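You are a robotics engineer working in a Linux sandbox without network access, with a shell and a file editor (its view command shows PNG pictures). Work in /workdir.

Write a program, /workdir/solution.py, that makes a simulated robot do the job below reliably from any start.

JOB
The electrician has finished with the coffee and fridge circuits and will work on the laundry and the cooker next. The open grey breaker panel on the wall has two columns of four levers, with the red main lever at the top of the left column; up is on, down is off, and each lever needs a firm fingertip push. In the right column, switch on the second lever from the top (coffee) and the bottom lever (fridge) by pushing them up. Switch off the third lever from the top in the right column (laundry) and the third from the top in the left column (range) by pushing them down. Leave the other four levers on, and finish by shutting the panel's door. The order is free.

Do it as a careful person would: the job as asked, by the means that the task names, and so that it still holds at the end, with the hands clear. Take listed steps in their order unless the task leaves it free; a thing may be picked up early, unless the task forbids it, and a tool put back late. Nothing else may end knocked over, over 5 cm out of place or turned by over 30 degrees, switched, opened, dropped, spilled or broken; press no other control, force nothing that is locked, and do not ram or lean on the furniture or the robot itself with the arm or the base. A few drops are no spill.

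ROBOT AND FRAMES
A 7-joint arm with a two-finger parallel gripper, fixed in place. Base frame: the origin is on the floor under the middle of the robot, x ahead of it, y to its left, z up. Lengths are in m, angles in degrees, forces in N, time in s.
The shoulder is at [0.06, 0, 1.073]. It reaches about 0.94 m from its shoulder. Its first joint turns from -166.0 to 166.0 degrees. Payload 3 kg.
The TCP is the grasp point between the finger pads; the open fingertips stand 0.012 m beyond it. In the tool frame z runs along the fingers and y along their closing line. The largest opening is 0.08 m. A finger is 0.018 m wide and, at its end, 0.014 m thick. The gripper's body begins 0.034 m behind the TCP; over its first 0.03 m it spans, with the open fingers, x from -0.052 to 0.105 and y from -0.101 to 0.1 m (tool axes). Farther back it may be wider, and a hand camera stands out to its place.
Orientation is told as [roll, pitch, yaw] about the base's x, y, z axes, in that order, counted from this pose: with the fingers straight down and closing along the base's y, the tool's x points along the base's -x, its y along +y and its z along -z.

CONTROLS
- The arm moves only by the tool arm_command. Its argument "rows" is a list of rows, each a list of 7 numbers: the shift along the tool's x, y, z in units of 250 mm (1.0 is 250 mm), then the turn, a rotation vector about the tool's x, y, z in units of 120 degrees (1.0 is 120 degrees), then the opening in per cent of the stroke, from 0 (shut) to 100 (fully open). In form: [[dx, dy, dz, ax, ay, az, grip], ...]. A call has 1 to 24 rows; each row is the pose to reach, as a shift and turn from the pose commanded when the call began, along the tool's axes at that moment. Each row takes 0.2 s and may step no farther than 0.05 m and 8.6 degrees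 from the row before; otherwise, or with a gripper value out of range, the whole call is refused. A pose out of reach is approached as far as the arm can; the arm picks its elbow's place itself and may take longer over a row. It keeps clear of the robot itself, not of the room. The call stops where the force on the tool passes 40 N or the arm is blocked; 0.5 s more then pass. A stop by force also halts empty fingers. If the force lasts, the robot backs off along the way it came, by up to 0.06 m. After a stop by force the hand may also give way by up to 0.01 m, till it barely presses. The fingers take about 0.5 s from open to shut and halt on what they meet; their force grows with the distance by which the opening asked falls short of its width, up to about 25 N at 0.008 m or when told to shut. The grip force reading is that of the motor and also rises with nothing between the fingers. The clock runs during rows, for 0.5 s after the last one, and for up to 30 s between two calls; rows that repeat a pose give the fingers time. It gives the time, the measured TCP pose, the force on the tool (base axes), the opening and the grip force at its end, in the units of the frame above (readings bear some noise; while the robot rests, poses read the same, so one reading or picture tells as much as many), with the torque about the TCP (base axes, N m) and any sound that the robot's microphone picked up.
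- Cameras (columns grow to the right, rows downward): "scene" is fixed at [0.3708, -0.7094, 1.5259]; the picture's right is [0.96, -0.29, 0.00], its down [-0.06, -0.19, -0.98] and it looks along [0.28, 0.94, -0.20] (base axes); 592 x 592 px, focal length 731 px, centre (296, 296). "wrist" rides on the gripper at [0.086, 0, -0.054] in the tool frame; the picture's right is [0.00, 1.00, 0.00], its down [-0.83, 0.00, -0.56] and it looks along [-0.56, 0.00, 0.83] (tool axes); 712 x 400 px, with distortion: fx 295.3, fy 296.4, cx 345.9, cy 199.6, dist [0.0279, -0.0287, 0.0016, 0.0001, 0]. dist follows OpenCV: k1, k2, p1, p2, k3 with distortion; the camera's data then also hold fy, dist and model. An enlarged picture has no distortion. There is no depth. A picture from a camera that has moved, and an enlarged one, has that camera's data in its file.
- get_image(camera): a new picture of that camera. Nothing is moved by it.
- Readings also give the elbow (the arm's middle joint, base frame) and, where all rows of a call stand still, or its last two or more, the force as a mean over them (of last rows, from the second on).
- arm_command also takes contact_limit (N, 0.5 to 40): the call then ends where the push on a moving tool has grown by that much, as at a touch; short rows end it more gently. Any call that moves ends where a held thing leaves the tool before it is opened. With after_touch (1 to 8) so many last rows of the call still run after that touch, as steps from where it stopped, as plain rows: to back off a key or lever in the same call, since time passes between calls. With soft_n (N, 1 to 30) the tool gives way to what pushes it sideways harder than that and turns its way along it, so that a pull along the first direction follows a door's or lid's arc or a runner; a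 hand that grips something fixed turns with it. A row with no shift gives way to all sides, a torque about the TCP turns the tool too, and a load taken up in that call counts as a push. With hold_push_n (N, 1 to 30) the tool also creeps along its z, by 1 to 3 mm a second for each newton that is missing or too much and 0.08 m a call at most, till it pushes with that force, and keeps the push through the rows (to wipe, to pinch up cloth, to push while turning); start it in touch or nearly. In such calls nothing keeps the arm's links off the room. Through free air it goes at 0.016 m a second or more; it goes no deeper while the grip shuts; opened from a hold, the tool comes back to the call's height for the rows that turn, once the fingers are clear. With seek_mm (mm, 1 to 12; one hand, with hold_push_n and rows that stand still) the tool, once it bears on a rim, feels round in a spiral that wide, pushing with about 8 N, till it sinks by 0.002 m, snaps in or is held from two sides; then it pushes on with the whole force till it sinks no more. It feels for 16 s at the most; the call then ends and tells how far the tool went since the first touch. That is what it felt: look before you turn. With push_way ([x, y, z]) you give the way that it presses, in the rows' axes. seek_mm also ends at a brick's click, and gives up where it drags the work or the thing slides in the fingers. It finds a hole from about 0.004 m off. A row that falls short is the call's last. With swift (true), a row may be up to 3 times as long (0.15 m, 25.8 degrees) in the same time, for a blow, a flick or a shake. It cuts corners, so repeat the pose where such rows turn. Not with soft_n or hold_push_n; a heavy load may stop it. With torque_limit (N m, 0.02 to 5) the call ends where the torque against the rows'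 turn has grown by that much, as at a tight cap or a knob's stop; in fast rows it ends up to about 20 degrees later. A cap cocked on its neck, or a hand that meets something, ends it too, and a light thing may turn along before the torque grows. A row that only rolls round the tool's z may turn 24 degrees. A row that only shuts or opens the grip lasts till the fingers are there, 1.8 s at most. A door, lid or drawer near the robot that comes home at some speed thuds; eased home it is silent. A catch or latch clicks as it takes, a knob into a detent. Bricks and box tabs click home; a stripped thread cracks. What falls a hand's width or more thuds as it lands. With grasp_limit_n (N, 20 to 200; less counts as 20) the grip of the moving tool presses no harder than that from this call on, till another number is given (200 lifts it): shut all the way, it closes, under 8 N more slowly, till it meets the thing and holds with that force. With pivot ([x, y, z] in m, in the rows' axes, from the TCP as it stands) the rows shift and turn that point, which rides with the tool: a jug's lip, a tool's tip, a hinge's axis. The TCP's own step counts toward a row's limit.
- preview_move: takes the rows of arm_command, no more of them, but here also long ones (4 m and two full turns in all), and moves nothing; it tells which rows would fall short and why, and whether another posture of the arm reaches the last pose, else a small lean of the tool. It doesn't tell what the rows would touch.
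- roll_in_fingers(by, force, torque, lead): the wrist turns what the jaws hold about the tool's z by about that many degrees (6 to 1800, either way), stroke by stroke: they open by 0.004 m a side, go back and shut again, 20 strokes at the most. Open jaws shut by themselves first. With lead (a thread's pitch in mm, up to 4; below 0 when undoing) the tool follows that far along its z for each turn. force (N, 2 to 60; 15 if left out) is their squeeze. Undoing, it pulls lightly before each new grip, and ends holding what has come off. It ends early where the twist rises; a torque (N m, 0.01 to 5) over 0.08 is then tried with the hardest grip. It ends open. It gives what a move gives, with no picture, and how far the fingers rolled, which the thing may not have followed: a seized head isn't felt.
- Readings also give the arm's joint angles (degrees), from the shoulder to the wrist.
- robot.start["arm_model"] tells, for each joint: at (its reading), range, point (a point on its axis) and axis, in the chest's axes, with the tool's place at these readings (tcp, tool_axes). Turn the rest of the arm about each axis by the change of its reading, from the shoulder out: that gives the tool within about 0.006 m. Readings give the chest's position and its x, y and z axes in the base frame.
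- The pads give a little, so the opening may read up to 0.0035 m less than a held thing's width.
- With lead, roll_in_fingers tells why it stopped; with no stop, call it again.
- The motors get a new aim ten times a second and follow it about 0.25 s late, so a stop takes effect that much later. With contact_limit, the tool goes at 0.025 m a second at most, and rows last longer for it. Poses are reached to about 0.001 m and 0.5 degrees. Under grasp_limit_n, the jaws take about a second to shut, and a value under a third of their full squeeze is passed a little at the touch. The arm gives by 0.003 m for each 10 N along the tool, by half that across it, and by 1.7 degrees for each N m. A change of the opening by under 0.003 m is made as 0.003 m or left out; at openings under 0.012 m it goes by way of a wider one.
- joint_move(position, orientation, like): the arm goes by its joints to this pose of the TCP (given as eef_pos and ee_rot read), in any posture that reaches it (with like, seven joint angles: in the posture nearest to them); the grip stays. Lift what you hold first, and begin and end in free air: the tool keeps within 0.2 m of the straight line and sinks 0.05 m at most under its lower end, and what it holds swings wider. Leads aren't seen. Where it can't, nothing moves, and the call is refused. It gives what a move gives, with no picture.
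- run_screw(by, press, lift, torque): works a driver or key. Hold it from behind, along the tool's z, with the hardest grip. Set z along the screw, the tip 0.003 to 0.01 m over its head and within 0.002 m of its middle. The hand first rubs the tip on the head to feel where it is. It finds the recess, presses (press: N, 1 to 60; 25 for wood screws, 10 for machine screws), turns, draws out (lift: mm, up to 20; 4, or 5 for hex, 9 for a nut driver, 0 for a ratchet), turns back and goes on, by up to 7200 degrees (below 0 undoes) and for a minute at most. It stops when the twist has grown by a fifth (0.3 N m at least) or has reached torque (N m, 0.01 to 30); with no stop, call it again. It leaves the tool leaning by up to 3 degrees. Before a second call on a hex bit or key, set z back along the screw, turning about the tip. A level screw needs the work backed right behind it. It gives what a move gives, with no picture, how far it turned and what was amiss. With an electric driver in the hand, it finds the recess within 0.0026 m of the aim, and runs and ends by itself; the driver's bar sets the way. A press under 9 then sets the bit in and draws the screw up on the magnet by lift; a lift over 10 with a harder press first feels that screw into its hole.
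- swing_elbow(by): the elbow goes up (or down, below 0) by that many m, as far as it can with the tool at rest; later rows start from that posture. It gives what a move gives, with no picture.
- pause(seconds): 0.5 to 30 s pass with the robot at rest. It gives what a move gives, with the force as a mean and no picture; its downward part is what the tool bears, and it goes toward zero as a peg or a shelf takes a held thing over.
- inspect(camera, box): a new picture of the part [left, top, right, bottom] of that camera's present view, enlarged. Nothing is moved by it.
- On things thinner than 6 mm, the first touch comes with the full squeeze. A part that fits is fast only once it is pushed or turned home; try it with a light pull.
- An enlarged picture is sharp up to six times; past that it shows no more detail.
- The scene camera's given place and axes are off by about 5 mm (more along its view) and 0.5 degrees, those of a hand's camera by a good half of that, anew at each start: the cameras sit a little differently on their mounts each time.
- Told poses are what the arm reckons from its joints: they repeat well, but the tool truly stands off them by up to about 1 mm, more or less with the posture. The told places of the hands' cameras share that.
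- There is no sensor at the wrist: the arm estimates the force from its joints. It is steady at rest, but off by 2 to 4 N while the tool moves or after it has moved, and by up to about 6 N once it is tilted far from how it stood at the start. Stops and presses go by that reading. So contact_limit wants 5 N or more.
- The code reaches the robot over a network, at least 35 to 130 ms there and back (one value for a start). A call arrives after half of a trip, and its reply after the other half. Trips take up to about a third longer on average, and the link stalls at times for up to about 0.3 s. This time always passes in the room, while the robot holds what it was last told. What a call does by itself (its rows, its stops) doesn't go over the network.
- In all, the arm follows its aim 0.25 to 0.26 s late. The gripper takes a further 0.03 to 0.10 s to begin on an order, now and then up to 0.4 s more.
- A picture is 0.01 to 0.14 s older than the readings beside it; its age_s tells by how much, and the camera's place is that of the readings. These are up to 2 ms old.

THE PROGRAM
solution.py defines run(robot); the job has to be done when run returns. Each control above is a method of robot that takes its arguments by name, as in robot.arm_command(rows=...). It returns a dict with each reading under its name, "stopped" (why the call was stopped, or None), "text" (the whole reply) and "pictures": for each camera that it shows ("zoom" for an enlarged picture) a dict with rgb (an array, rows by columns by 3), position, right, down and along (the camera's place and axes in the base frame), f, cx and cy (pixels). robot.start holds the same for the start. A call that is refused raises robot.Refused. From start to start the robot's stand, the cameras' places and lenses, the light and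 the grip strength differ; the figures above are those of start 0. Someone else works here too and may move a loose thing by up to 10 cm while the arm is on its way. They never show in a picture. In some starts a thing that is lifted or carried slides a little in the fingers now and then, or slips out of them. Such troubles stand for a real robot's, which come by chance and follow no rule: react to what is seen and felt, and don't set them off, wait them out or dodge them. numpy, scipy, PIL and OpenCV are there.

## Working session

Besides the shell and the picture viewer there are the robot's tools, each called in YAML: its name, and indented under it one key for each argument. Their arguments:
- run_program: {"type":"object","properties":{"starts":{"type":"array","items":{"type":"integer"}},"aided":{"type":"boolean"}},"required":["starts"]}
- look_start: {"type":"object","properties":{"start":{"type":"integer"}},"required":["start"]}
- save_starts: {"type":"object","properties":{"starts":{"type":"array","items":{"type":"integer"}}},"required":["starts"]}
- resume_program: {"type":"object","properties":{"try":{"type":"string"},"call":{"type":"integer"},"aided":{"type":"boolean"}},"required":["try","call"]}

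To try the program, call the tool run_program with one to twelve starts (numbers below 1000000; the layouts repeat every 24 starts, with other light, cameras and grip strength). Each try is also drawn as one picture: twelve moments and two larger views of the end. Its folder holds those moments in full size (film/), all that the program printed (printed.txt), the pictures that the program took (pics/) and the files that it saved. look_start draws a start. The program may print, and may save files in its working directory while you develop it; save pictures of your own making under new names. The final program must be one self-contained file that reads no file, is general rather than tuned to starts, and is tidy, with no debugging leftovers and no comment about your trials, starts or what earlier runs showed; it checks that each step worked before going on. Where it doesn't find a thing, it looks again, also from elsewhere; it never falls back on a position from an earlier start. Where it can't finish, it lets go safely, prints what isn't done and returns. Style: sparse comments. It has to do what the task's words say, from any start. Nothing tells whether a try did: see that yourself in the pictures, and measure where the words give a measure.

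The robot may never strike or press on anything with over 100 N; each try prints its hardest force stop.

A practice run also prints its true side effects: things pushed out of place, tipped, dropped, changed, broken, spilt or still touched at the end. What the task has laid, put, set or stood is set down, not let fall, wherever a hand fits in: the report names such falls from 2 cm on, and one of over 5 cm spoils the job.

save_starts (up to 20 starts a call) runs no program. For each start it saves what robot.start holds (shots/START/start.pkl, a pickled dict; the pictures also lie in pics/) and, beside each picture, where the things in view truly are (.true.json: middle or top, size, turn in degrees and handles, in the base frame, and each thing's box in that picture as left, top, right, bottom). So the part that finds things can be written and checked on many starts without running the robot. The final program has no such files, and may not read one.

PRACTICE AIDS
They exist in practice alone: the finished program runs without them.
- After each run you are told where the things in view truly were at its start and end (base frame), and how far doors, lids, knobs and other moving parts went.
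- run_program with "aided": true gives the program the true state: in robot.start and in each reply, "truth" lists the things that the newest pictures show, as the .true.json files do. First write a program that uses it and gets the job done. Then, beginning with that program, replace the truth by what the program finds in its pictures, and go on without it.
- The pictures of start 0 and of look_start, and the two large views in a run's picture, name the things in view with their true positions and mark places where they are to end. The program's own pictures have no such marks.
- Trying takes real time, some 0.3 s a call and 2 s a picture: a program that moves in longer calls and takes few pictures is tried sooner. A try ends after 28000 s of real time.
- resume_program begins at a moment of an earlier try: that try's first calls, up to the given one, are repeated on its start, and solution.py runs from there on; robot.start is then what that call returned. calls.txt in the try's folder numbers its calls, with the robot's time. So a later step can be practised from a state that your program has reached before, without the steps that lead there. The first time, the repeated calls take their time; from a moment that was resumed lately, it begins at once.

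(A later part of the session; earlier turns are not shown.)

run_program:
  starts: [0,1,2,3,4,8]
  aided: true

```text
start 0: the program ran to its end; ended at 130 s after 92 calls; force stops 0; side effects: none; picture: runs/004_start0/film.png
truly, at the start (base frame, m): coffee breaker middle [0.765, -0.075, 1.378], turned to -25.0 degrees (shut -25.0, open 25.0); fridge breaker middle [0.765, -0.075, 1.178], turned to -25.0 degrees (shut -25.0, open 25.0); laundry breaker middle [0.765, -0.075, 1.292], turned to 25.0 degrees (shut -25.0, open 25.0); range breaker middle [0.766, 0.075, 1.292], turned to 25.0 degrees (shut -25.0, open 25.0); breaker panel door middle [0.594, 0.241, 1.35], turned to 120.0 degrees (shut 0.0, open 120.0)
truly, at the end (base frame, m): breaker panel door middle [0.74, -0.002, 1.35], turned to -0.0 degrees (shut 0.0, open 120.0)
truly, parts that move: coffee breaker turns from -25 (shut) to 25 (open) degrees: -25 at the start, -25 to 25 on the way, 25 at the end; fridge breaker turns from -25 (shut) to 25 (open) degrees: -25 at the start, -25 to 25 on the way, 25 at the end; laundry breaker turns from -25 (shut) to 25 (open) degrees: 25 at the start, -25 to 25 on the way, -25 at the end; range breaker turns from -25 (shut) to 25 (open) degrees: 25 at the start, -25 to 25 on the way, -25 at the end; breaker panel door turns from 0 (shut) to 120 (open) degrees: 120 at the start, 0 to 120 on the way, -0 at the end; counter breaker turns from -25 (shut) to 25 (open) degrees: 25 at the start, 25 to 25 on the way, 25 at the end; main breaker turns from -25 (shut) to 25 (open) degrees: 25 at the start, 25 to 25 on the way, 25 at the end; lights breaker turns from -25 (shut) to 25 (open) degrees: 25 at the start, 25 to 25 on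 the way, 25 at the end
 along 20.2 |22.8| ang -14.7 rot 1.1  
  cmd 21.6 6.0  meas 21.8 -4.3  F out -0.4 along 20.6 |23.1| ang -20.3 rot 1.2  
  cmd 21.6 9.0  meas 22.1 -1.9  F out 0.5 along 23.1 |25.5| ang -25.0 rot 1.3  
  cmd 21.6 12.0  meas 22.1 -1.8  F out -1.7 along 28.6 |30.9| ang -25.0 rot 1.7  
range breaker [102.1, -12.2, -90.3, 113.6, 8.9, -5.4, -21.6] [-1.2  1.5  1.3]
  cmd 18.0 -27.0  meas 18.0 -26.6  F out -0.6 along -0.1 |2.2| ang 25.0 rot 0.2  
  cmd 18.0 -24.0  meas 17.8 -23.9  F out -0.6 along 0.5 |2.6| ang 25.0 rot 0.2  
  cmd 18.0 -21.0  meas 18.1 -23.3  F out -0.7 along 6.5 |8.1| ang 25.0 rot 0.3  
  cmd 18.0 -18.0  meas 18.1 -23.3  F out -2.5 along 14.2 |15.8| ang 24.9 rot 0.6  
  cmd 18.0 -15.0  meas 18.9 -22.2  F out 0.0 along 18.1 |19.6| ang 22.1 rot 0.8  
  cmd 18.0 -12.0  meas 19.7 -20.4  F out 5.4 along 20.1 |22.4| ang 18.0 rot 0.7  
  cmd 18.8 -9.0  meas 21.0 -17.7  F out 7.7 along 21.3 |24.3| ang 11.5 rot 0.8  
  cmd 20.0 -6.0  meas 22.1 -13.5  F out 6.4 along 19.2 |22.0| ang 2.2 rot 0.7  
  cmd 20.9 -3.0  meas 22.6 -10.3  F out 3.8 along 18.7 |20.8| ang -6.0 rot 0.8  
  cmd 21.5 -0.0  meas 22.5 -7.2  F out 2.2 along 18.3 |20.1| ang -12.7 rot 0.8  
  cmd 21.8 3.0  meas 22.3 -5.0  F out 1.4 along 18.3 |19.8| ang -18.6 rot 0.9  
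  cmd 22.0 6.0  meas 21.9 -2.2  F out -3.0 along 19.5 |21.0| ang -24.7 rot 1.1  
  cmd 21.6 9.0  meas 21.9 -2.0  F out -2.7 along 27.3 |28.7| ang -25.0 rot 1.4  
C2 [52.3, -48.8, -60.3, 104.2, 2.5, 65.6, -55.5] None [ 0.0003 -0.     -0.0011]
D [34.4, -61.5, -35.5, 127.1, 4.1, 62.9, -43.1] None [-0.0004  0.     -0.0007]
Ds [34.4, -61.5, -35.5, 127.1, 4.1, 62.9, -43.1] None [-0.0004  0.     -0.0007]
[-38.0, -23.6, 74.2, 83.7, -37.7, 77.7, 70.3] None
[40.9, -12.0, -47.9, 98.3, 1.0, 25.2, -10.7] None
t: 126.5
eef_pos: [0.7221, -0.1327, 1.465]
ee_rot: [0.3, -65.0, -0.5]
force: [-0.3, 1.6, 1.8]
torque: [-0.25, 0.39, -0.31]
opening: 0.0
gripper_force: 19.7
joint angles: [45.5, -4.8, -55.0, 92.2, 14.8, 27.1, -20.7]
elbow: [0.1231, -0.033, 1.392]
joints allow a turn about the tool's z of: [140.0, -220.0]
chest position: [0.0001, -0.0, 1.073]
chest axes: [[1.0, 0.0, 0.0], [0.0, 1.0, 0.0], [0.0, 0.0, 1.0]]
stopped in row 17: the force on the tool changed by as much as was asked; the commanded pose now lies on the row's line, as far along as the tool got [ 0.733  -0.1327  1.4599]
E [31.4, -61.4, -33.5, 131.2, -9.8, 50.9, -23.8] None [ 0.001   0.0004 -0.0008]
Es [31.4, -61.4, -33.5, 131.2, -9.8, 50.9, -23.8] None [ 0.001   0.0004 -0.0008]

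start 1: the program ran to its end; ended at 129 s after 91 calls; force stops 0; side effects: none; picture: runs/004_start1/film.png
truly, at the start (base frame, m): coffee breaker middle [0.765, 0.025, 1.378], turned to -25.0 degrees (shut -25.0, open 25.0); fridge breaker middle [0.765, 0.025, 1.178], turned to -25.0 degrees (shut -25.0, open 25.0); laundry breaker middle [0.765, 0.025, 1.292], turned to 25.0 degrees (shut -25.0, open 25.0); range breaker middle [0.765, 0.175, 1.292], turned to 25.0 degrees (shut -25.0, open 25.0); breaker panel door middle [0.594, 0.342, 1.35], turned to 120.0 degrees (shut 0.0, open 120.0); lights breaker middle [0.765, 0.025, 1.492], turned to 25.0 degrees (shut -25.0, open 25.0)
truly, at the end (base frame, m): breaker panel door middle [0.74, 0.098, 1.35], turned to -0.0 degrees (shut 0.0, open 120.0)
truly, parts that move: coffee breaker turns from -25 (shut) to 25 (open) degrees: -25 at the start, -25 to 25 on the way, 25 at the end; fridge breaker turns from -25 (shut) to 25 (open) degrees: -25 at the start, -25 to 25 on the way, 25 at the end; laundry breaker turns from -25 (shut) to 25 (open) degrees: 25 at the start, -25 to 25 on the way, -25 at the end; range breaker turns from -25 (shut) to 25 (open) degrees: 25 at the start, -25 to 25 on the way, -25 at the end; breaker panel door turns from 0 (shut) to 120 (open) degrees: 120 at the start, 0 to 120 on the way, -0 at the end; lights breaker turns from -25 (shut) to 25 (open) degrees: 25 at the start, 25 to 25 on the way, 25 at the end; counter breaker turns from -25 (shut) to 25 (open) degrees: 25 at the start, 25 to 25 on the way, 25 at the end; main breaker turns from -25 (shut) to 25 (open) degrees: 25 at the start, 25 to 25 on the way, 25 at the end
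1 |11.8| ang -22.4 rot 0.7  
  cmd 20.9 6.0  meas 21.9 -1.7  F out -0.7 along 15.4 |14.1| ang -25.0 rot 0.8  
  cmd 20.8 9.0  meas 22.2 -1.6  F out -0.7 along 22.3 |20.9| ang -25.0 rot 1.0  
range breaker [33.0, 4.6, -14.5, 108.0, 35.3, -5.3, -33.0] [-2.6 -2.2 -0.9]
  cmd 18.0 -27.0  meas 18.5 -26.9  F out -0.3 along 0.5 |2.5| ang 25.0 rot 0.1  
  cmd 18.0 -24.0  meas 18.4 -24.0  F out 1.4 along 1.4 |4.2| ang 25.0 rot 0.1  
  cmd 18.2 -21.0  meas 18.4 -23.1  F out 0.0 along 5.1 |4.9| ang 25.0 rot 0.3  
  cmd 18.2 -18.0  meas 18.4 -23.0  F out -2.4 along 11.3 |10.4| ang 24.9 rot 0.6  
  cmd 18.0 -15.0  meas 18.5 -23.0  F out -3.3 along 14.5 |13.7| ang 24.9 rot 0.8  
  cmd 18.0 -12.0  meas 19.7 -21.3  F out -1.6 along 17.4 |16.6| ang 20.8 rot 1.0  
  cmd 18.0 -9.0  meas 20.7 -19.7  F out -0.7 along 16.8 |16.0| ang 16.8 rot 1.0  
  cmd 18.0 -6.0  meas 21.6 -17.9  F out 1.3 along 19.9 |19.4| ang 12.1 rot 1.0  
  cmd 18.2 -3.0  meas 22.7 -14.2  F out 1.4 along 18.4 |18.1| ang 3.9 rot 1.0  
  cmd 18.4 -0.0  meas 23.1 -11.1  F out 4.7 along 17.4 |18.1| ang -3.5 rot 0.9  
  cmd 19.1 3.0  meas 23.2 -7.5  F out 5.3 along 18.0 |18.8| ang -10.8 rot 1.0  
  cmd 19.9 6.0  meas 23.2 -5.2  F out -0.3 along 16.9 |16.2| ang -17.2 rot 1.0  
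  cmd 19.9 9.0  meas 22.5 -2.0  F out -1.5 along 18.3 |17.4| ang -24.3 rot 1.0  
  cmd 19.6 12.0  meas 22.5 -1.7  F out -1.1 along 22.7 |21.9| ang -25.0 rot 1.2  
C2 [0.8, -25.6, -24.5, 113.4, 42.7, 69.1, -74.8] None [-0.0012 -0.0003 -0.0011]
D [-3.0, -50.1, -8.0, 131.4, 41.0, 66.2, -60.8] None [-0.0011 -0.0004 -0.    ]
Ds [-3.0, -50.1, -8.0, 131.4, 41.0, 66.2, -60.8] None [-0.0011 -0.0004 -0.    ]
[-72.6, -37.9, 97.1, 56.4, -20.0, 86.3, 63.7] None
[19.9, -10.9, -20.7, 101.3, -7.1, 24.0, 3.7] None
t: 126.0
eef_pos: [0.7221, -0.0324, 1.4653]
ee_rot: [0.2, -64.9, -0.5]
force: [-5.5, -0.7, -2.8]
torque: [0.02, -0.48, 0.65]
opening: 0.0
gripper_force: 23.6
joint angles: [21.5, -5.7, -23.1, 95.9, 0.5, 24.5, -2.9]
elbow: [0.113, -0.014, 1.3949]
joints allow a turn about the tool's z of: [120.0, -210.0]
chest position: [0.0001, -0.0003, 1.0729]
chest axes: [[1.0, 0.0, 0.0001], [0.0, 1.0, 0.0], [-0.0001, 0.0, 1.0]]
stopped in row 17: the force on the tool changed by as much as was asked; the commanded pose now lies on the row's line, as far along as the tool got [ 0.733  -0.0325  1.4602]
E [28.7, -58.7, -22.7, 136.9, -5.2, 44.7, -17.1] None [ 0.0005 -0.0008 -0.0013]
Es [28.7, -58.7, -22.7, 136.9, -5.2, 44.7, -17.1] None [ 0.0005 -0.0008 -0.0013]

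start 2: the program ran to its end; ended at 127 s after 91 calls; force stops 0; side effects: none; picture: runs/004_start2/film.png
truly, at the start (base frame, m): coffee breaker middle [0.765, -0.025, 1.378], turned to -25.0 degrees (shut -25.0, open 25.0); fridge breaker middle [0.765, -0.025, 1.178], turned to -25.0 degrees (shut -25.0, open 25.0); laundry breaker middle [0.765, -0.025, 1.292], turned to 25.0 degrees (shut -25.0, open 25.0); range breaker middle [0.765, 0.125, 1.292], turned to 25.0 degrees (shut -25.0, open 25.0); breaker panel door middle [0.594, 0.292, 1.35], turned to 120.0 degrees (shut 0.0, open 120.0)
truly, at the end (base frame, m): breaker panel door middle [0.74, 0.048, 1.35], turned to -0.0 degrees (shut 0.0, open 120.0)
truly, parts that move: coffee breaker turns from -25 (shut) to 25 (open) degrees: -25 at the start, -25 to 25 on the way, 25 at the end; fridge breaker turns from -25 (shut) to 25 (open) degrees: -25 at the start, -25 to 25 on the way, 25 at the end; laundry breaker turns from -25 (shut) to 25 (open) degrees: 25 at the start, -25 to 25 on the way, -25 at the end; range breaker turns from -25 (shut) to 25 (open) degrees: 25 at the start, -25 to 25 on the way, -25 at the end; breaker panel door turns from 0 (shut) to 120 (open) degrees: 120 at the start, -0 to 120 on the way, -0 at the end; lights breaker turns from -25 (shut) to 25 (open) degrees: 25 at the start, 25 to 25 on the way, 25 at the end; counter breaker turns from -25 (shut) to 25 (open) degrees: 25 at the start, 25 to 25 on the way, 25 at the end; main breaker turns from -25 (shut) to 25 (open) degrees: 25 at the start, 25 to 25 on the way, 25 at the end
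rot 1.0  
  cmd 20.1 9.0  meas 22.5 -2.5  F out 0.6 along 23.0 |21.6| ang -21.9 rot 1.0  
  cmd 20.2 12.0  meas 22.4 -1.3  F out -1.7 along 25.2 |23.8| ang -25.0 rot 1.2  
  cmd 19.9 15.0  meas 22.5 -1.3  F out -2.9 along 31.0 |29.6| ang -25.0 rot 1.5  
range breaker [116.9, -8.2, -105.7, 112.5, -10.6, -6.5, 1.8] [ 0.   1.8 -2.2]
  cmd 18.0 -27.0  meas 18.2 -26.0  F out 1.2 along 1.1 |2.6| ang 25.0 rot 0.1  
  cmd 18.2 -24.0  meas 18.2 -23.8  F out -0.8 along 4.3 |2.4| ang 25.0 rot 0.1  
  cmd 18.1 -21.0  meas 18.3 -23.4  F out -1.4 along 9.4 |7.4| ang 25.0 rot 0.4  
  cmd 18.0 -18.0  meas 18.2 -23.0  F out -2.2 along 16.2 |14.2| ang 24.9 rot 0.7  
  cmd 18.0 -15.0  meas 19.2 -21.5  F out 3.8 along 18.1 |16.3| ang 21.1 rot 0.8  
  cmd 18.6 -12.0  meas 20.2 -19.2  F out 8.0 along 19.6 |19.2| ang 15.7 rot 0.9  
  cmd 19.8 -9.0  meas 21.4 -15.4  F out 7.3 along 18.7 |18.0| ang 6.0 rot 0.8  
  cmd 20.9 -6.0  meas 22.1 -12.5  F out 6.0 along 18.8 |17.7| ang -0.4 rot 0.8  
  cmd 21.8 -3.0  meas 22.5 -9.7  F out -0.4 along 18.9 |16.7| ang -6.7 rot 0.9  
  cmd 21.7 -0.0  meas 22.5 -6.8  F out -1.7 along 18.4 |16.4| ang -13.8 rot 1.0  
  cmd 21.4 3.0  meas 21.9 -3.8  F out 1.0 along 18.6 |16.6| ang -21.0 rot 1.0  
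  cmd 21.6 6.0  meas 21.9 -2.0  F out -3.0 along 21.3 |19.3| ang -25.0 rot 1.2  
  cmd 21.2 9.0  meas 22.0 -2.0  F out 0.0 along 27.2 |25.0| ang -25.0 rot 1.5  
C2 [59.3, -60.1, -55.3, 110.1, -13.3, 62.4, -41.2] None [-0.0002 -0.0008 -0.0014]
D [46.6, -68.5, -34.4, 131.1, -9.7, 58.7, -28.1] None [-0.0007 -0.0007 -0.0009]
Ds [46.6, -68.5, -34.4, 131.1, -9.7, 58.7, -28.1] None [-0.0007 -0.0007 -0.0009]
[-55.7, -28.4, 89.1, 73.0, -31.1, 80.9, 68.2] None
[28.6, -11.3, -32.7, 100.5, -1.7, 24.1, -4.8] None
t: 124.0
eef_pos: [0.7222, -0.0828, 1.4644]
ee_rot: [-0.3, -64.9, 0.1]
force: [-6.0, 1.6, -1.9]
torque: [0.29, -0.07, 0.08]
opening: 0.0
gripper_force: 23.9
joint angles: [30.7, -5.4, -36.2, 94.7, 7.5, 25.2, -12.0]
elbow: [0.1159, -0.023, 1.3939]
joints allow a turn about the tool's z of: [130.0, -230.0]
chest position: [-0.0001, 0.0002, 1.0731]
chest axes: [[1.0, 0.0, 0.0002], [0.0, 1.0, 0.0], [-0.0002, 0.0, 1.0]]
heard: click
stopped in row 17: the force on the tool changed by as much as was asked; the commanded pose now lies on the row's line, as far along as the tool got [ 0.7331 -0.0828  1.4593]
E [29.3, -60.1, -27.9, 134.7, -6.6, 47.4, -20.9] None [ 0.0005  0.0008 -0.0009]
Es [29.3, -60.1, -27.9, 134.7, -6.6, 47.4, -20.9] None [ 0.0005  0.0008 -0.0009]

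start 3: the program ran to its end; ended at 137 s after 91 calls; force stops 0; side effects: none; picture: runs/004_start3/film.png
truly, at the start (base frame, m): coffee breaker middle [0.765, -0.075, 1.378], turned to -25.0 degrees (shut -25.0, open 25.0); fridge breaker middle [0.765, -0.075, 1.178], turned to -25.0 degrees (shut -25.0, open 25.0); laundry breaker middle [0.765, -0.075, 1.292], turned to 25.0 degrees (shut -25.0, open 25.0); range breaker middle [0.766, 0.075, 1.292], turned to 25.0 degrees (shut -25.0, open 25.0); breaker panel door middle [0.594, 0.241, 1.35], turned to 120.0 degrees (shut 0.0, open 120.0); lights breaker middle [0.765, -0.075, 1.492], turned to 25.0 degrees (shut -25.0, open 25.0)
truly, at the end (base frame, m): breaker panel door middle [0.74, -0.002, 1.35], turned to -0.0 degrees (shut 0.0, open 120.0)
truly, parts that move: coffee breaker turns from -25 (shut) to 25 (open) degrees: -25 at the start, -25 to 25 on the way, 25 at the end; fridge breaker turns from -25 (shut) to 25 (open) degrees: -25 at the start, -25 to 25 on the way, 25 at the end; laundry breaker turns from -25 (shut) to 25 (open) degrees: 25 at the start, -25 to 25 on the way, -25 at the end; range breaker turns from -25 (shut) to 25 (open) degrees: 25 at the start, -25 to 25 on the way, -25 at the end; breaker panel door turns from 0 (shut) to 120 (open) degrees: 120 at the start, -0 to 120 on the way, -0 at the end; lights breaker turns from -25 (shut) to 25 (open) degrees: 25 at the start, 25 to 25 on the way, 25 at the end; counter breaker turns from -25 (shut) to 25 (open) degrees: 25 at the start, 25 to 25 on the way, 25 at the end; main breaker turns from -25 (shut) to 25 (open) degrees: 25 at the start, 25 to 25 on the way, 25 at the end
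| ang -10.6 rot 0.7  
  cmd 20.3 3.0  meas 22.8 -3.3  F out 1.8 along 17.4 |20.0| ang -17.0 rot 0.7  
  cmd 20.6 6.0  meas 22.1 -0.5  F out -2.0 along 18.6 |21.5| ang -24.4 rot 0.8  
  cmd 20.3 9.0  meas 21.9 -0.2  F out -2.9 along 24.5 |27.4| ang -25.0 rot 1.0  
range breaker [-88.1, -18.4, 88.8, 104.0, 91.0, 18.7, -77.2] [2.5 4.3 2.6]
  cmd 18.0 -27.0  meas 18.9 -27.2  F out -0.3 along 0.6 |5.9| ang 25.0 rot 0.2  
  cmd 18.0 -24.0  meas 19.0 -24.3  F out 0.4 along 0.9 |5.4| ang 25.0 rot 0.1  
  cmd 18.1 -21.0  meas 19.0 -21.8  F out 0.1 along 3.9 |8.5| ang 25.0 rot 0.2  
  cmd 18.1 -18.0  meas 19.1 -21.8  F out -1.1 along 12.6 |16.6| ang 25.0 rot 0.5  
  cmd 18.0 -15.0  meas 19.9 -20.7  F out 1.9 along 17.9 |21.3| ang 22.5 rot 0.6  
  cmd 18.3 -12.0  meas 20.9 -18.4  F out 6.1 along 19.7 |23.1| ang 17.1 rot 0.6  
  cmd 19.2 -9.0  meas 21.9 -15.5  F out 8.3 along 19.4 |23.1| ang 10.7 rot 0.6  
  cmd 20.4 -6.0  meas 22.9 -11.7  F out 5.9 along 17.1 |20.7| ang 1.9 rot 0.5  
  cmd 21.3 -3.0  meas 23.5 -8.6  F out 3.1 along 16.4 |19.7| ang -5.5 rot 0.6  
  cmd 21.8 -0.0  meas 23.4 -5.5  F out 2.1 along 16.9 |20.1| ang -12.5 rot 0.7  
  cmd 22.1 3.0  meas 23.4 -3.2  F out 1.8 along 17.1 |20.2| ang -17.9 rot 0.7  
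  cmd 22.4 6.0  meas 22.9 -0.1  F out -1.3 along 18.1 |21.6| ang -24.5 rot 0.8  
  cmd 22.2 9.0  meas 22.9 0.1  F out -1.2 along 25.3 |28.7| ang -25.0 rot 1.0  
C2 [-59.4, -11.1, 13.1, 99.5, 58.6, 90.5, -88.8] None [-0.0009  0.0001 -0.0004]
D [-57.4, -40.7, 9.1, 121.6, 62.8, 98.4, -85.2] None [-0.0007  0.0009 -0.0004]
Ds [-57.4, -40.7, 9.1, 121.6, 62.8, 98.4, -85.2] None [-0.0007  0.0009 -0.0004]
[-78.7, -80.2, 42.0, 83.2, 46.4, 82.0, 25.7] None
[-89.0, -20.3, 63.0, 94.4, 55.1, 38.1, -41.5] None
t: 133.3
eef_pos: [0.7226, -0.1319, 1.465]
ee_rot: [0.4, -65.1, -0.3]
force: [-3.7, 7.1, 1.2]
torque: [-0.18, 0.22, -0.61]
opening: 0.0
gripper_force: 15.8
joint angles: [-97.6, -13.1, 76.2, 89.5, 47.3, 35.0, -38.5]
elbow: [0.1458, 0.041, 1.3849]
joints allow a turn about the tool's z of: [160.0, -180.0]
chest position: [-0.0002, 0.0001, 1.0727]
chest axes: [[1.0, 0.0, 0.0002], [0.0, 1.0, -0.0001], [-0.0002, 0.0001, 1.0]]
heard: click
stopped in row 17: the force on the tool changed by as much as was asked; the commanded pose now lies on the row's line, as far along as the tool got [ 0.7335 -0.1319  1.4599]
E [-60.7, -46.1, 13.6, 126.0, 63.6, 82.3, -73.9] None [0.0002 0.0012 0.0001]
Es [-60.7, -46.1, 13.6, 126.0, 63.6, 82.3, -73.9] None [0.0002 0.0012 0.0001]

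start 4: the program ran to its end; ended at 132 s after 87 calls; force stops 0; side effects: none; picture: runs/004_start4/film.png
truly, at the start (base frame, m): coffee breaker middle [0.765, 0.025, 1.378], turned to -25.0 degrees (shut -25.0, open 25.0); fridge breaker middle [0.765, 0.025, 1.178], turned to -25.0 degrees (shut -25.0, open 25.0); laundry breaker middle [0.765, 0.025, 1.292], turned to 25.0 degrees (shut -25.0, open 25.0); range breaker middle [0.765, 0.175, 1.292], turned to 25.0 degrees (shut -25.0, open 25.0); breaker panel door middle [0.594, 0.342, 1.35], turned to 120.0 degrees (shut 0.0, open 120.0)
truly, at the end (base frame, m): breaker panel door middle [0.74, 0.098, 1.35], turned to -0.0 degrees (shut 0.0, open 120.0)
truly, parts that move: coffee breaker turns from -25 (shut) to 25 (open) degrees: -25 at the start, -25 to 25 on the way, 25 at the end; fridge breaker turns from -25 (shut) to 25 (open) degrees: -25 at the start, -25 to 25 on the way, 25 at the end; laundry breaker turns from -25 (shut) to 25 (open) degrees: 25 at the start, -25 to 25 on the way, -25 at the end; range breaker turns from -25 (shut) to 25 (open) degrees: 25 at the start, -25 to 25 on the way, -25 at the end; breaker panel door turns from 0 (shut) to 120 (open) degrees: 120 at the start, -0 to 120 on the way, -0 at the end; lights breaker turns from -25 (shut) to 25 (open) degrees: 25 at the start, 25 to 25 on the way, 25 at the end; counter breaker turns from -25 (shut) to 25 (open) degrees: 25 at the start, 25 to 25 on the way, 25 at the end; main breaker turns from -25 (shut) to 25 (open) degrees: 25 at the start, 25 to 25 on the way, 25 at the end
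g 14.5 |16.4| ang -2.5 rot 0.5  
  cmd 20.7 -3.0  meas 22.1 -7.9  F out 2.3 along 14.3 |16.1| ang -10.1 rot 0.5  
  cmd 21.1 -0.0  meas 21.7 -4.6  F out 1.9 along 13.4 |15.3| ang -17.9 rot 0.5  
  cmd 21.4 3.0  meas 22.1 -1.4  F out 0.1 along 13.6 |15.5| ang -25.0 rot 0.6  
  cmd 21.4 6.0  meas 22.5 -1.1  F out 0.6 along 21.3 |23.1| ang -25.0 rot 0.8  
range breaker [117.2, -26.9, -96.2, 100.2, -87.4, 12.5, 62.8] [ 1.   0.1 -0.6]
  cmd 18.0 -27.0  meas 18.4 -26.9  F out -1.0 along -0.1 |3.7| ang 25.0 rot 0.2  
  cmd 18.0 -24.0  meas 18.4 -24.1  F out 0.3 along 2.7 |3.0| ang 25.0 rot 0.2  
  cmd 18.0 -21.0  meas 18.5 -22.7  F out -1.5 along 8.9 |8.7| ang 25.0 rot 0.4  
  cmd 18.0 -18.0  meas 18.7 -22.2  F out -2.3 along 13.5 |13.3| ang 24.0 rot 0.6  
  cmd 18.0 -15.0  meas 20.0 -20.1  F out -0.7 along 14.9 |14.4| ang 18.9 rot 0.6  
  cmd 18.0 -12.0  meas 20.5 -18.2  F out 1.6 along 16.1 |15.7| ang 14.6 rot 0.7  
  cmd 18.2 -9.0  meas 21.4 -15.2  F out 4.4 along 16.8 |16.7| ang 7.3 rot 0.7  
  cmd 18.9 -6.0  meas 22.2 -11.3  F out 4.5 along 15.1 |15.0| ang -1.4 rot 0.6  
  cmd 19.6 -3.0  meas 22.3 -7.8  F out 4.5 along 14.4 |14.2| ang -9.9 rot 0.7  
  cmd 20.2 -0.0  meas 22.0 -5.1  F out 1.3 along 13.3 |12.7| ang -16.7 rot 0.6  
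  cmd 20.4 3.0  meas 21.8 -2.3  F out -2.3 along 15.1 |14.9| ang -23.2 rot 0.8  
  cmd 20.1 6.0  meas 21.7 -1.6  F out -2.9 along 20.0 |19.8| ang -25.0 rot 0.9  
C2 [77.5, -80.3, -48.1, 113.2, -43.0, 69.2, -18.0] None [-0.0001  0.0007 -0.001 ]
D [72.5, -81.3, -34.3, 131.3, -38.3, 65.1, -2.0] None [-0.0005 -0.0001 -0.0003]
Ds [72.5, -81.3, -34.3, 131.3, -38.3, 65.1, -2.0] None [-0.0005 -0.0001 -0.0003]
[39.1, 23.5, 42.7, 53.0, -85.7, 109.9, 78.3] None
[51.5, -15.8, -47.5, 100.4, -25.6, 26.4, 15.5] None
t: 129.1
eef_pos: [0.7221, -0.0322, 1.4656]
ee_rot: [-0.3, -64.9, 0.0]
force: [1.6, 0.6, 1.1]
torque: [-0.07, 0.26, -0.29]
opening: 0.0
gripper_force: 20.7
joint angles: [57.8, -9.9, -55.9, 95.6, -13.7, 25.2, 6.0]
elbow: [0.1131, -0.044, 1.3921]
joints allow a turn about the tool's z of: [120.0, -240.0]
chest position: [0.0001, -0.0002, 1.0729]
chest axes: [[1.0, 0.0, 0.0], [0.0, 1.0, 0.0], [0.0, 0.0, 1.0]]
stopped in row 17: the force on the tool changed by as much as was asked; the commanded pose now lies on the row's line, as far along as the tool got [ 0.733  -0.0323  1.4605]
E [46.7, -66.6, -30.3, 135.8, -28.9, 49.3, 0.2] None [ 0.0003 -0.0001 -0.0014]
Es [46.7, -66.6, -30.3, 135.8, -28.9, 49.3, 0.2] None [ 0.0003 -0.0001 -0.0014]

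start 8: the program ran to its end; ended at 129 s after 90 calls; force stops 0; side effects: none; picture: runs/004_start8/film.png
truly, at the start (base frame, m): coffee breaker middle [0.765, -0.025, 1.378], turned to -25.0 degrees (shut -25.0, open 25.0); fridge breaker middle [0.765, -0.025, 1.178], turned to -25.0 degrees (shut -25.0, open 25.0); laundry breaker middle [0.765, -0.025, 1.292], turned to 25.0 degrees (shut -25.0, open 25.0); range breaker middle [0.765, 0.125, 1.292], turned to 25.0 degrees (shut -25.0, open 25.0); breaker panel door middle [0.594, 0.292, 1.35], turned to 120.0 degrees (shut 0.0, open 120.0)
truly, at the end (base frame, m): breaker panel door middle [0.74, 0.048, 1.35], turned to -0.0 degrees (shut 0.0, open 120.0)
truly, parts that move: coffee breaker turns from -25 (shut) to 25 (open) degrees: -25 at the start, -25 to 25 on the way, 25 at the end; fridge breaker turns from -25 (shut) to 25 (open) degrees: -25 at the start, -25 to 25 on the way, 25 at the end; laundry breaker turns from -25 (shut) to 25 (open) degrees: 25 at the start, -25 to 25 on the way, -25 at the end; range breaker turns from -25 (shut) to 25 (open) degrees: 25 at the start, -25 to 25 on the way, -25 at the end; breaker panel door turns from 0 (shut) to 120 (open) degrees: 120 at the start, -0 to 120 on the way, -0 at the end; lights breaker turns from -25 (shut) to 25 (open) degrees: 25 at the start, 25 to 25 on the way, 25 at the end; counter breaker turns from -25 (shut) to 25 (open) degrees: 25 at the start, 25 to 25 on the way, 25 at the end; main breaker turns from -25 (shut) to 25 (open) degrees: 25 at the start, 25 to 25 on the way, 25 at the end
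5  
  cmd 20.4 6.0  meas 22.2 -0.9  F out -1.4 along 12.9 |12.5| ang -25.0 rot 0.6  
  cmd 20.2 9.0  meas 22.3 -0.8  F out -3.2 along 17.4 |17.1| ang -25.0 rot 0.8  
range breaker [116.4, -8.4, -105.5, 112.3, -13.5, -6.4, 4.5] [ 0.3  0.8 -0.4]
  cmd 18.0 -27.0  meas 18.7 -26.8  F out -0.8 along -0.1 |1.6| ang 25.0 rot 0.1  
  cmd 18.0 -24.0  meas 19.3 -23.3  F out -1.6 along 0.7 |1.9| ang 25.0 rot 0.1  
  cmd 18.0 -21.0  meas 19.3 -23.3  F out -1.7 along 6.4 |6.4| ang 25.0 rot 0.4  
  cmd 18.0 -18.0  meas 19.4 -23.1  F out -2.8 along 13.2 |13.2| ang 24.9 rot 0.7  
  cmd 18.0 -15.0  meas 19.7 -22.6  F out -1.8 along 18.1 |17.8| ang 23.6 rot 1.0  
  cmd 18.0 -12.0  meas 20.6 -20.7  F out 4.9 along 19.9 |20.3| ang 19.2 rot 1.0  
  cmd 18.7 -9.0  meas 21.7 -17.2  F out 4.9 along 20.9 |21.1| ang 11.3 rot 1.0  
  cmd 19.5 -6.0  meas 22.4 -14.0  F out 7.0 along 20.8 |22.1| ang 3.9 rot 0.9  
  cmd 20.5 -3.0  meas 23.0 -11.1  F out 3.6 along 20.2 |20.2| ang -3.2 rot 1.0  
  cmd 21.1 -0.0  meas 23.1 -8.4  F out 1.0 along 19.8 |19.5| ang -8.9 rot 1.1  
  cmd 21.2 3.0  meas 22.9 -5.1  F out -0.9 along 20.2 |19.9| ang -16.7 rot 1.1  
  cmd 21.1 6.0  meas 22.6 -2.8  F out -2.7 along 21.6 |21.4| ang -22.7 rot 1.1  
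  cmd 20.7 9.0  meas 22.3 -1.6  F out -1.9 along 25.3 |25.0| ang -25.0 rot 1.5  
  cmd 20.4 12.0  meas 22.4 -1.6  F out -3.4 along 32.5 |32.3| ang -25.0 rot 1.9  
C2 [63.6, -65.4, -54.5, 109.6, -20.6, 64.3, -36.2] None [-0.0008 -0.0003 -0.0007]
D [52.1, -71.8, -35.4, 130.6, -16.5, 60.2, -22.8] None [-0.0007  0.0002 -0.001 ]
Ds [52.1, -71.8, -35.4, 130.6, -16.5, 60.2, -22.8] None [-0.0007  0.0002 -0.001 ]
[-55.6, -28.2, 89.3, 73.0, -31.5, 80.9, 68.2] None
[28.6, -11.3, -32.5, 100.4, -2.6, 24.5, -4.0] None
t: 124.7
eef_pos: [0.7225, -0.0811, 1.4639]
ee_rot: [-0.4, -64.8, 0.3]
force: [-4.1, 0.4, -1.4]
torque: [-0.33, 0.2, -0.22]
opening: 0.0
gripper_force: 22.8
joint angles: [30.9, -5.5, -36.2, 94.8, 7.4, 25.3, -11.9]
elbow: [0.1159, -0.0228, 1.394]
joints allow a turn about the tool's z of: [130.0, -230.0]
chest position: [-0.0004, -0.0001, 1.0728]
chest axes: [[1.0, 0.0, 0.0002], [0.0, 1.0, 0.0], [-0.0002, 0.0, 1.0]]
heard: click
stopped in row 17: the force on the tool changed by as much as was asked; the commanded pose now lies on the row's line, as far along as the tool got [ 0.7334 -0.0811  1.4588]
E [29.4, -60.2, -28.0, 134.8, -7.1, 47.1, -20.6] None [ 0.0012 -0.0004 -0.0012]
Es [29.4, -60.2, -28.0, 134.8, -7.1, 47.1, -20.6] None [ 0.0012 -0.0004 -0.0012]
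```

```bash
cd /workdir/runs; head -36 004_start1/printed.txt; for s in 0 1 2 3 4 8; do echo start $s; grep -E "^(A|B|C|coffee|fridge|laundry|range) " 004_start$s/printed.txt; grep -o "|[0-9.]*|" 004_start$s/printed.txt | tr -d '|' | sort -n | tail -2 | xargs; done
cd /workdir; python3 -c "
import pickle
from PIL import Image
W=Image.new('RGB',(712*3,400*4))
for j,s in enumerate([1,3]):
    C,d=pickle.load(open(f'runs/004_start{s}/data.pkl','rb'))
    d=[x for x in d if x[0] in ('A','B','C','C2','D','E')]
    for i,x in enumerate(d):
        W.paste(Image.fromarray(x[1]['rgb']).rotate(180),(712*(i%3),400*(i//3+2*j)))
W.save('m.png')
"
```

```text
A [1.6, -64.3, -1.0, 143.6, -2.3, 37.7, 1.5] None [ 0.     -0.0006 -0.0001]
B [-10.6, -36.8, 22.3, 129.0, -5.4, 31.6, 22.5] None [ 0.0006 -0.0001  0.0002]
C [37.3, -40.2, -46.3, 115.3, 17.3, 58.5, -58.5] None [-0.0002 -0.0001 -0.0003]
coffee breaker [-10.4, -0.8, 11.8, 103.5, -26.6, 18.5, 30.1] [-2.6 -1.5 -2.8]
  cmd 17.0 -36.0  meas 17.0 -36.0  F out -1.8 along 1.6 |4.5| ang -25.0 rot 0.1  
  cmd 17.0 -33.0  meas 16.8 -33.1  F out -1.0 along -0.6 |2.7| ang -25.0 rot 0.1  
  cmd 17.0 -30.0  meas 16.7 -30.3  F out 0.2 along -0.4 |3.7| ang -25.0 rot 0.1  
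  cmd 17.0 -27.0  meas 16.5 -29.9  F out 1.7 along 8.4 |12.1| ang -25.0 rot 0.3  
  cmd 17.3 -24.0  meas 16.8 -29.8  F out 1.9 along 13.9 |17.4| ang -25.0 rot 0.4  
  cmd 17.6 -21.0  meas 16.9 -29.7  F out 4.2 along 18.9 |22.8| ang -24.9 rot 0.7  
  cmd 18.2 -18.0  meas 18.2 -27.5  F out 7.8 along 22.3 |27.2| ang -19.7 rot 0.7  
  cmd 19.4 -15.0  meas 20.5 -22.3  F out 9.8 along 20.3 |26.3| ang -8.5 rot 0.5  
  cmd 20.8 -12.0  meas 21.0 -17.3  F out 7.4 along 17.6 |22.7| ang 1.9 rot 0.4  
  cmd 21.9 -9.0  meas 21.3 -14.4  F out 3.1 along 16.0 |19.7| ang 7.3 rot 0.4  
  cmd 22.4 -6.0  meas 21.3 -12.0  F out 0.3 along 16.7 |19.7| ang 12.7 rot 0.5  
  cmd 22.5 -3.0  meas 21.0 -7.0  F out -1.3 along 16.2 |19.1| ang 22.7 rot 0.3  
  cmd 22.3 -0.0  meas 20.8 -5.8  F out 2.8 along 19.4 |22.8| ang 25.0 rot 0.4  
  cmd 22.7 3.0  meas 21.0 -5.7  F out 2.5 along 24.3 |27.6| ang 25.0 rot 0.7  
fridge breaker [-35.6, 10.5, 34.1, 110.6, -95.3, 8.2, 93.0] [-1.2 -0.5 -1. ]
  cmd 17.0 -36.0  meas 17.3 -36.1  F out 0.9 along 1.1 |3.0| ang -25.0 rot 0.1  
  cmd 17.1 -33.0  meas 17.3 -33.2  F out 1.0 along 2.4 |4.3| ang -25.0 rot 0.1  
  cmd 17.3 -30.0  meas 17.3 -30.4  F out -0.6 along 2.3 |3.4| ang -25.0 rot 0.1  
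  cmd 17.2 -27.0  meas 17.1 -29.3  F out 0.7 along 11.3 |12.4| ang -25.0 rot 0.3  
  cmd 17.3 -24.0  meas 18.2 -27.4  F out 3.4 along 15.8 |17.5| ang -20.8 rot 0.3  
  cmd 17.8 -21.0  meas 19.8 -23.5  F out 8.7 along 16.0 |19.8| ang -12.2 rot 0.2  
  cmd 19.1 -18.0  meas 20.8 -19.4  F out 8.4 along 13.1 |17.1| ang -3.4 rot 0.2  
  cmd 20.4 -15.0  meas 21.5 -16.3  F out 5.9 along 11.6 |14.6| ang 3.3 rot 0.2  
  cmd 21.3 -12.0  meas 21.8 -13.4  F out 2.9 along 11.2 |12.9| ang 9.4 rot 0.2  
  cmd 21.7 -9.0  meas 21.4 -10.0  F out 2.9 along 10.1 |11.9| ang 15.9 rot 0.2  
  cmd 22.1 -6.0  meas 21.4 -8.4  F out -0.9 along 12.5 |13.5| ang 19.5 rot 0.2  
  cmd 22.0 -3.0  meas 21.1 -5.3  F out 1.0 along 12.4 |13.7| ang 25.0 rot 0.2  
  cmd 22.1 -0.0  meas 21.1 -5.3  F out 4.0 along 22.9 |24.5| ang 25.0 rot 0.4  
laundry breaker [-31.6, 0.5, 28.3, 106.2, -70.7, 4.5, 71.9] [-1.7 -2.9 -1.4]
  cmd 18.0 -27.0  meas 18.3 -27.2  F out -1.6 along 0.6 |1.6| ang 25.0 rot 0.3  
  cmd 18.0 -24.0  meas 18.1 -23.6  F out -0.7 along 0.6 |2.0| ang 25.0 rot 0.3  
  cmd 18.0 -21.0  meas 18.3 -23.2  F out -0.9 along 5.6 |4.3| ang 25.0 rot 0.3  
start 0
A [-6.3, -64.4, 3.4, 143.3, 9.4, 38.2, -7.0] None [-0.0001  0.0001  0.0006]
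B [-11.8, -38.6, 13.1, 132.8, 3.5, 29.1, 5.4] None [ 0.0002 -0.0004 -0.0004]
C [36.2, -31.2, -58.1, 103.2, 25.5, 69.8, -70.5] None [-0.0002  0.001   0.0002]
coffee breaker [-2.3, -0.4, -4.0, 104.5, -6.0, 15.1, 6.8] [0.2 2.4 1.2]
fridge breaker [-9.0, 11.1, 12.9, 115.2, 59.1, -13.2, -54.8] [-0.7  1.9  0.9]
laundry breaker [-113.5, -3.4, 107.0, 114.2, 4.9, -7.1, -1.5] [-0.4  1.8  1.9]
range breaker [102.1, -12.2, -90.3, 113.6, 8.9, -5.4, -21.6] [-1.2  1.5  1.3]
28.7 30.9
start 1
A [1.6, -64.3, -1.0, 143.6, -2.3, 37.7, 1.5] None [ 0.     -0.0006 -0.0001]
B [-10.6, -36.8, 22.3, 129.0, -5.4, 31.6, 22.5] None [ 0.0006 -0.0001  0.0002]
C [37.3, -40.2, -46.3, 115.3, 17.3, 58.5, -58.5] None [-0.0002 -0.0001 -0.0003]
coffee breaker [-10.4, -0.8, 11.8, 103.5, -26.6, 18.5, 30.1] [-2.6 -1.5 -2.8]
fridge breaker [-35.6, 10.5, 34.1, 110.6, -95.3, 8.2, 93.0] [-1.2 -0.5 -1. ]
laundry breaker [-31.6, 0.5, 28.3, 106.2, -70.7, 4.5, 71.9] [-1.7 -2.9 -1.4]
range breaker [33.0, 4.6, -14.5, 108.0, 35.3, -5.3, -33.0] [-2.6 -2.2 -0.9]
27.2 27.6
start 2
A [6.2, -64.4, -3.3, 143.3, -9.4, 38.4, 6.8] None [-0.0003  0.     -0.    ]
B [-2.3, -36.7, 10.8, 131.1, -11.3, 30.9, 21.5] None [ 0.0002  0.0002 -0.0002]
C [46.4, -45.5, -54.5, 110.4, 7.9, 61.3, -55.6] None [ 0.0001 -0.     -0.0004]
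coffee breaker [4.4, -0.9, -7.0, 104.5, -17.5, 16.1, 19.5] [-0.7  1.1 -2. ]
fridge breaker [-24.0, 10.1, 15.5, 109.3, -95.8, 0.7, 93.2] [-0.9  1.9 -1. ]
laundry breaker [-17.6, 0.9, 9.1, 107.4, -63.6, -0.2, 63.2] [-1.   2.9 -1.5]
range breaker [116.9, -8.2, -105.7, 112.5, -10.6, -6.5, 1.8] [ 0.   1.8 -2.2]
25.0 29.6
start 3
A [-1.5, -64.3, 0.8, 143.5, 2.3, 37.8, -1.8] None [-0.0002  0.0003  0.0001]
B [-9.1, -38.3, 11.0, 132.8, -0.1, 29.1, 8.1] None [-0.      0.0001 -0.0002]
C [40.5, -34.8, -59.5, 103.3, 20.9, 68.7, -67.7] None [-0.      0.0009 -0.    ]
coffee breaker [1.0, -0.4, -7.3, 104.6, -5.9, 14.8, 6.5] [0.8 5.  0.8]
fridge breaker [-14.8, 11.8, 19.9, 113.4, 66.0, -14.2, -62.7] [0.8 4.3 2.6]
laundry breaker [-102.5, -28.2, 89.5, 103.6, 88.7, 12.7, -62.7] [0.5 6.6 1.8]
range breaker [-88.1, -18.4, 88.8, 104.0, 91.0, 18.7, -77.2] [2.5 4.3 2.6]
27.9 28.7
start 4
A [58.0, -74.9, -19.9, 138.0, -63.2, 66.6, 43.2] None [ 0.0002  0.0007 -0.0004]
B [66.6, -41.0, -30.6, 123.9, -65.3, 57.1, 59.5] None [-0.0001  0.0005 -0.0005]
C [79.4, -82.3, -47.2, 112.9, -45.5, 70.8, -16.4] None [ 0.0004  0.0004 -0.0006]
coffee breaker [100.2, -28.8, -81.1, 98.6, -73.5, 38.3, 53.7] [ 1.8  1.9 -0.1]
fridge breaker [107.8, -31.7, -98.2, 112.5, -106.4, 28.5, 86.0] [ 1.3  2.8 -0.2]
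laundry breaker [95.3, -22.5, -84.9, 104.8, -94.5, 23.6, 77.8] [2.1 0.4 1.7]
range breaker [117.2, -26.9, -96.2, 100.2, -87.4, 12.5, 62.8] [ 1.   0.1 -0.6]
23.1 26.3
start 8
A [17.4, -65.3, -9.1, 142.4, -24.0, 41.2, 17.4] None [ 0.      0.0001 -0.0003]
B [12.2, -35.8, -0.4, 130.4, -26.3, 33.3, 31.8] None [-0.      0.0002 -0.0006]
C [55.9, -55.9, -55.4, 110.3, -7.5, 61.4, -44.8] None [ 0.0003  0.0001 -0.0005]
coffee breaker [21.7, -1.0, -24.2, 104.7, -18.4, 16.0, 20.1] [ 1.3  0.9 -0.8]
fridge breaker [1.3, 10.0, -11.8, 108.7, -95.8, -3.1, 96.5] [ 1.1  0.9 -0.7]
laundry breaker [4.0, 0.9, -12.7, 107.7, -61.9, -0.9, 61.8] [ 0.4  0.4 -0.7]
range breaker [116.4, -8.4, -105.5, 112.3, -13.5, -6.4, 4.5] [ 0.3  0.8 -0.4]
25.0 32.3
```

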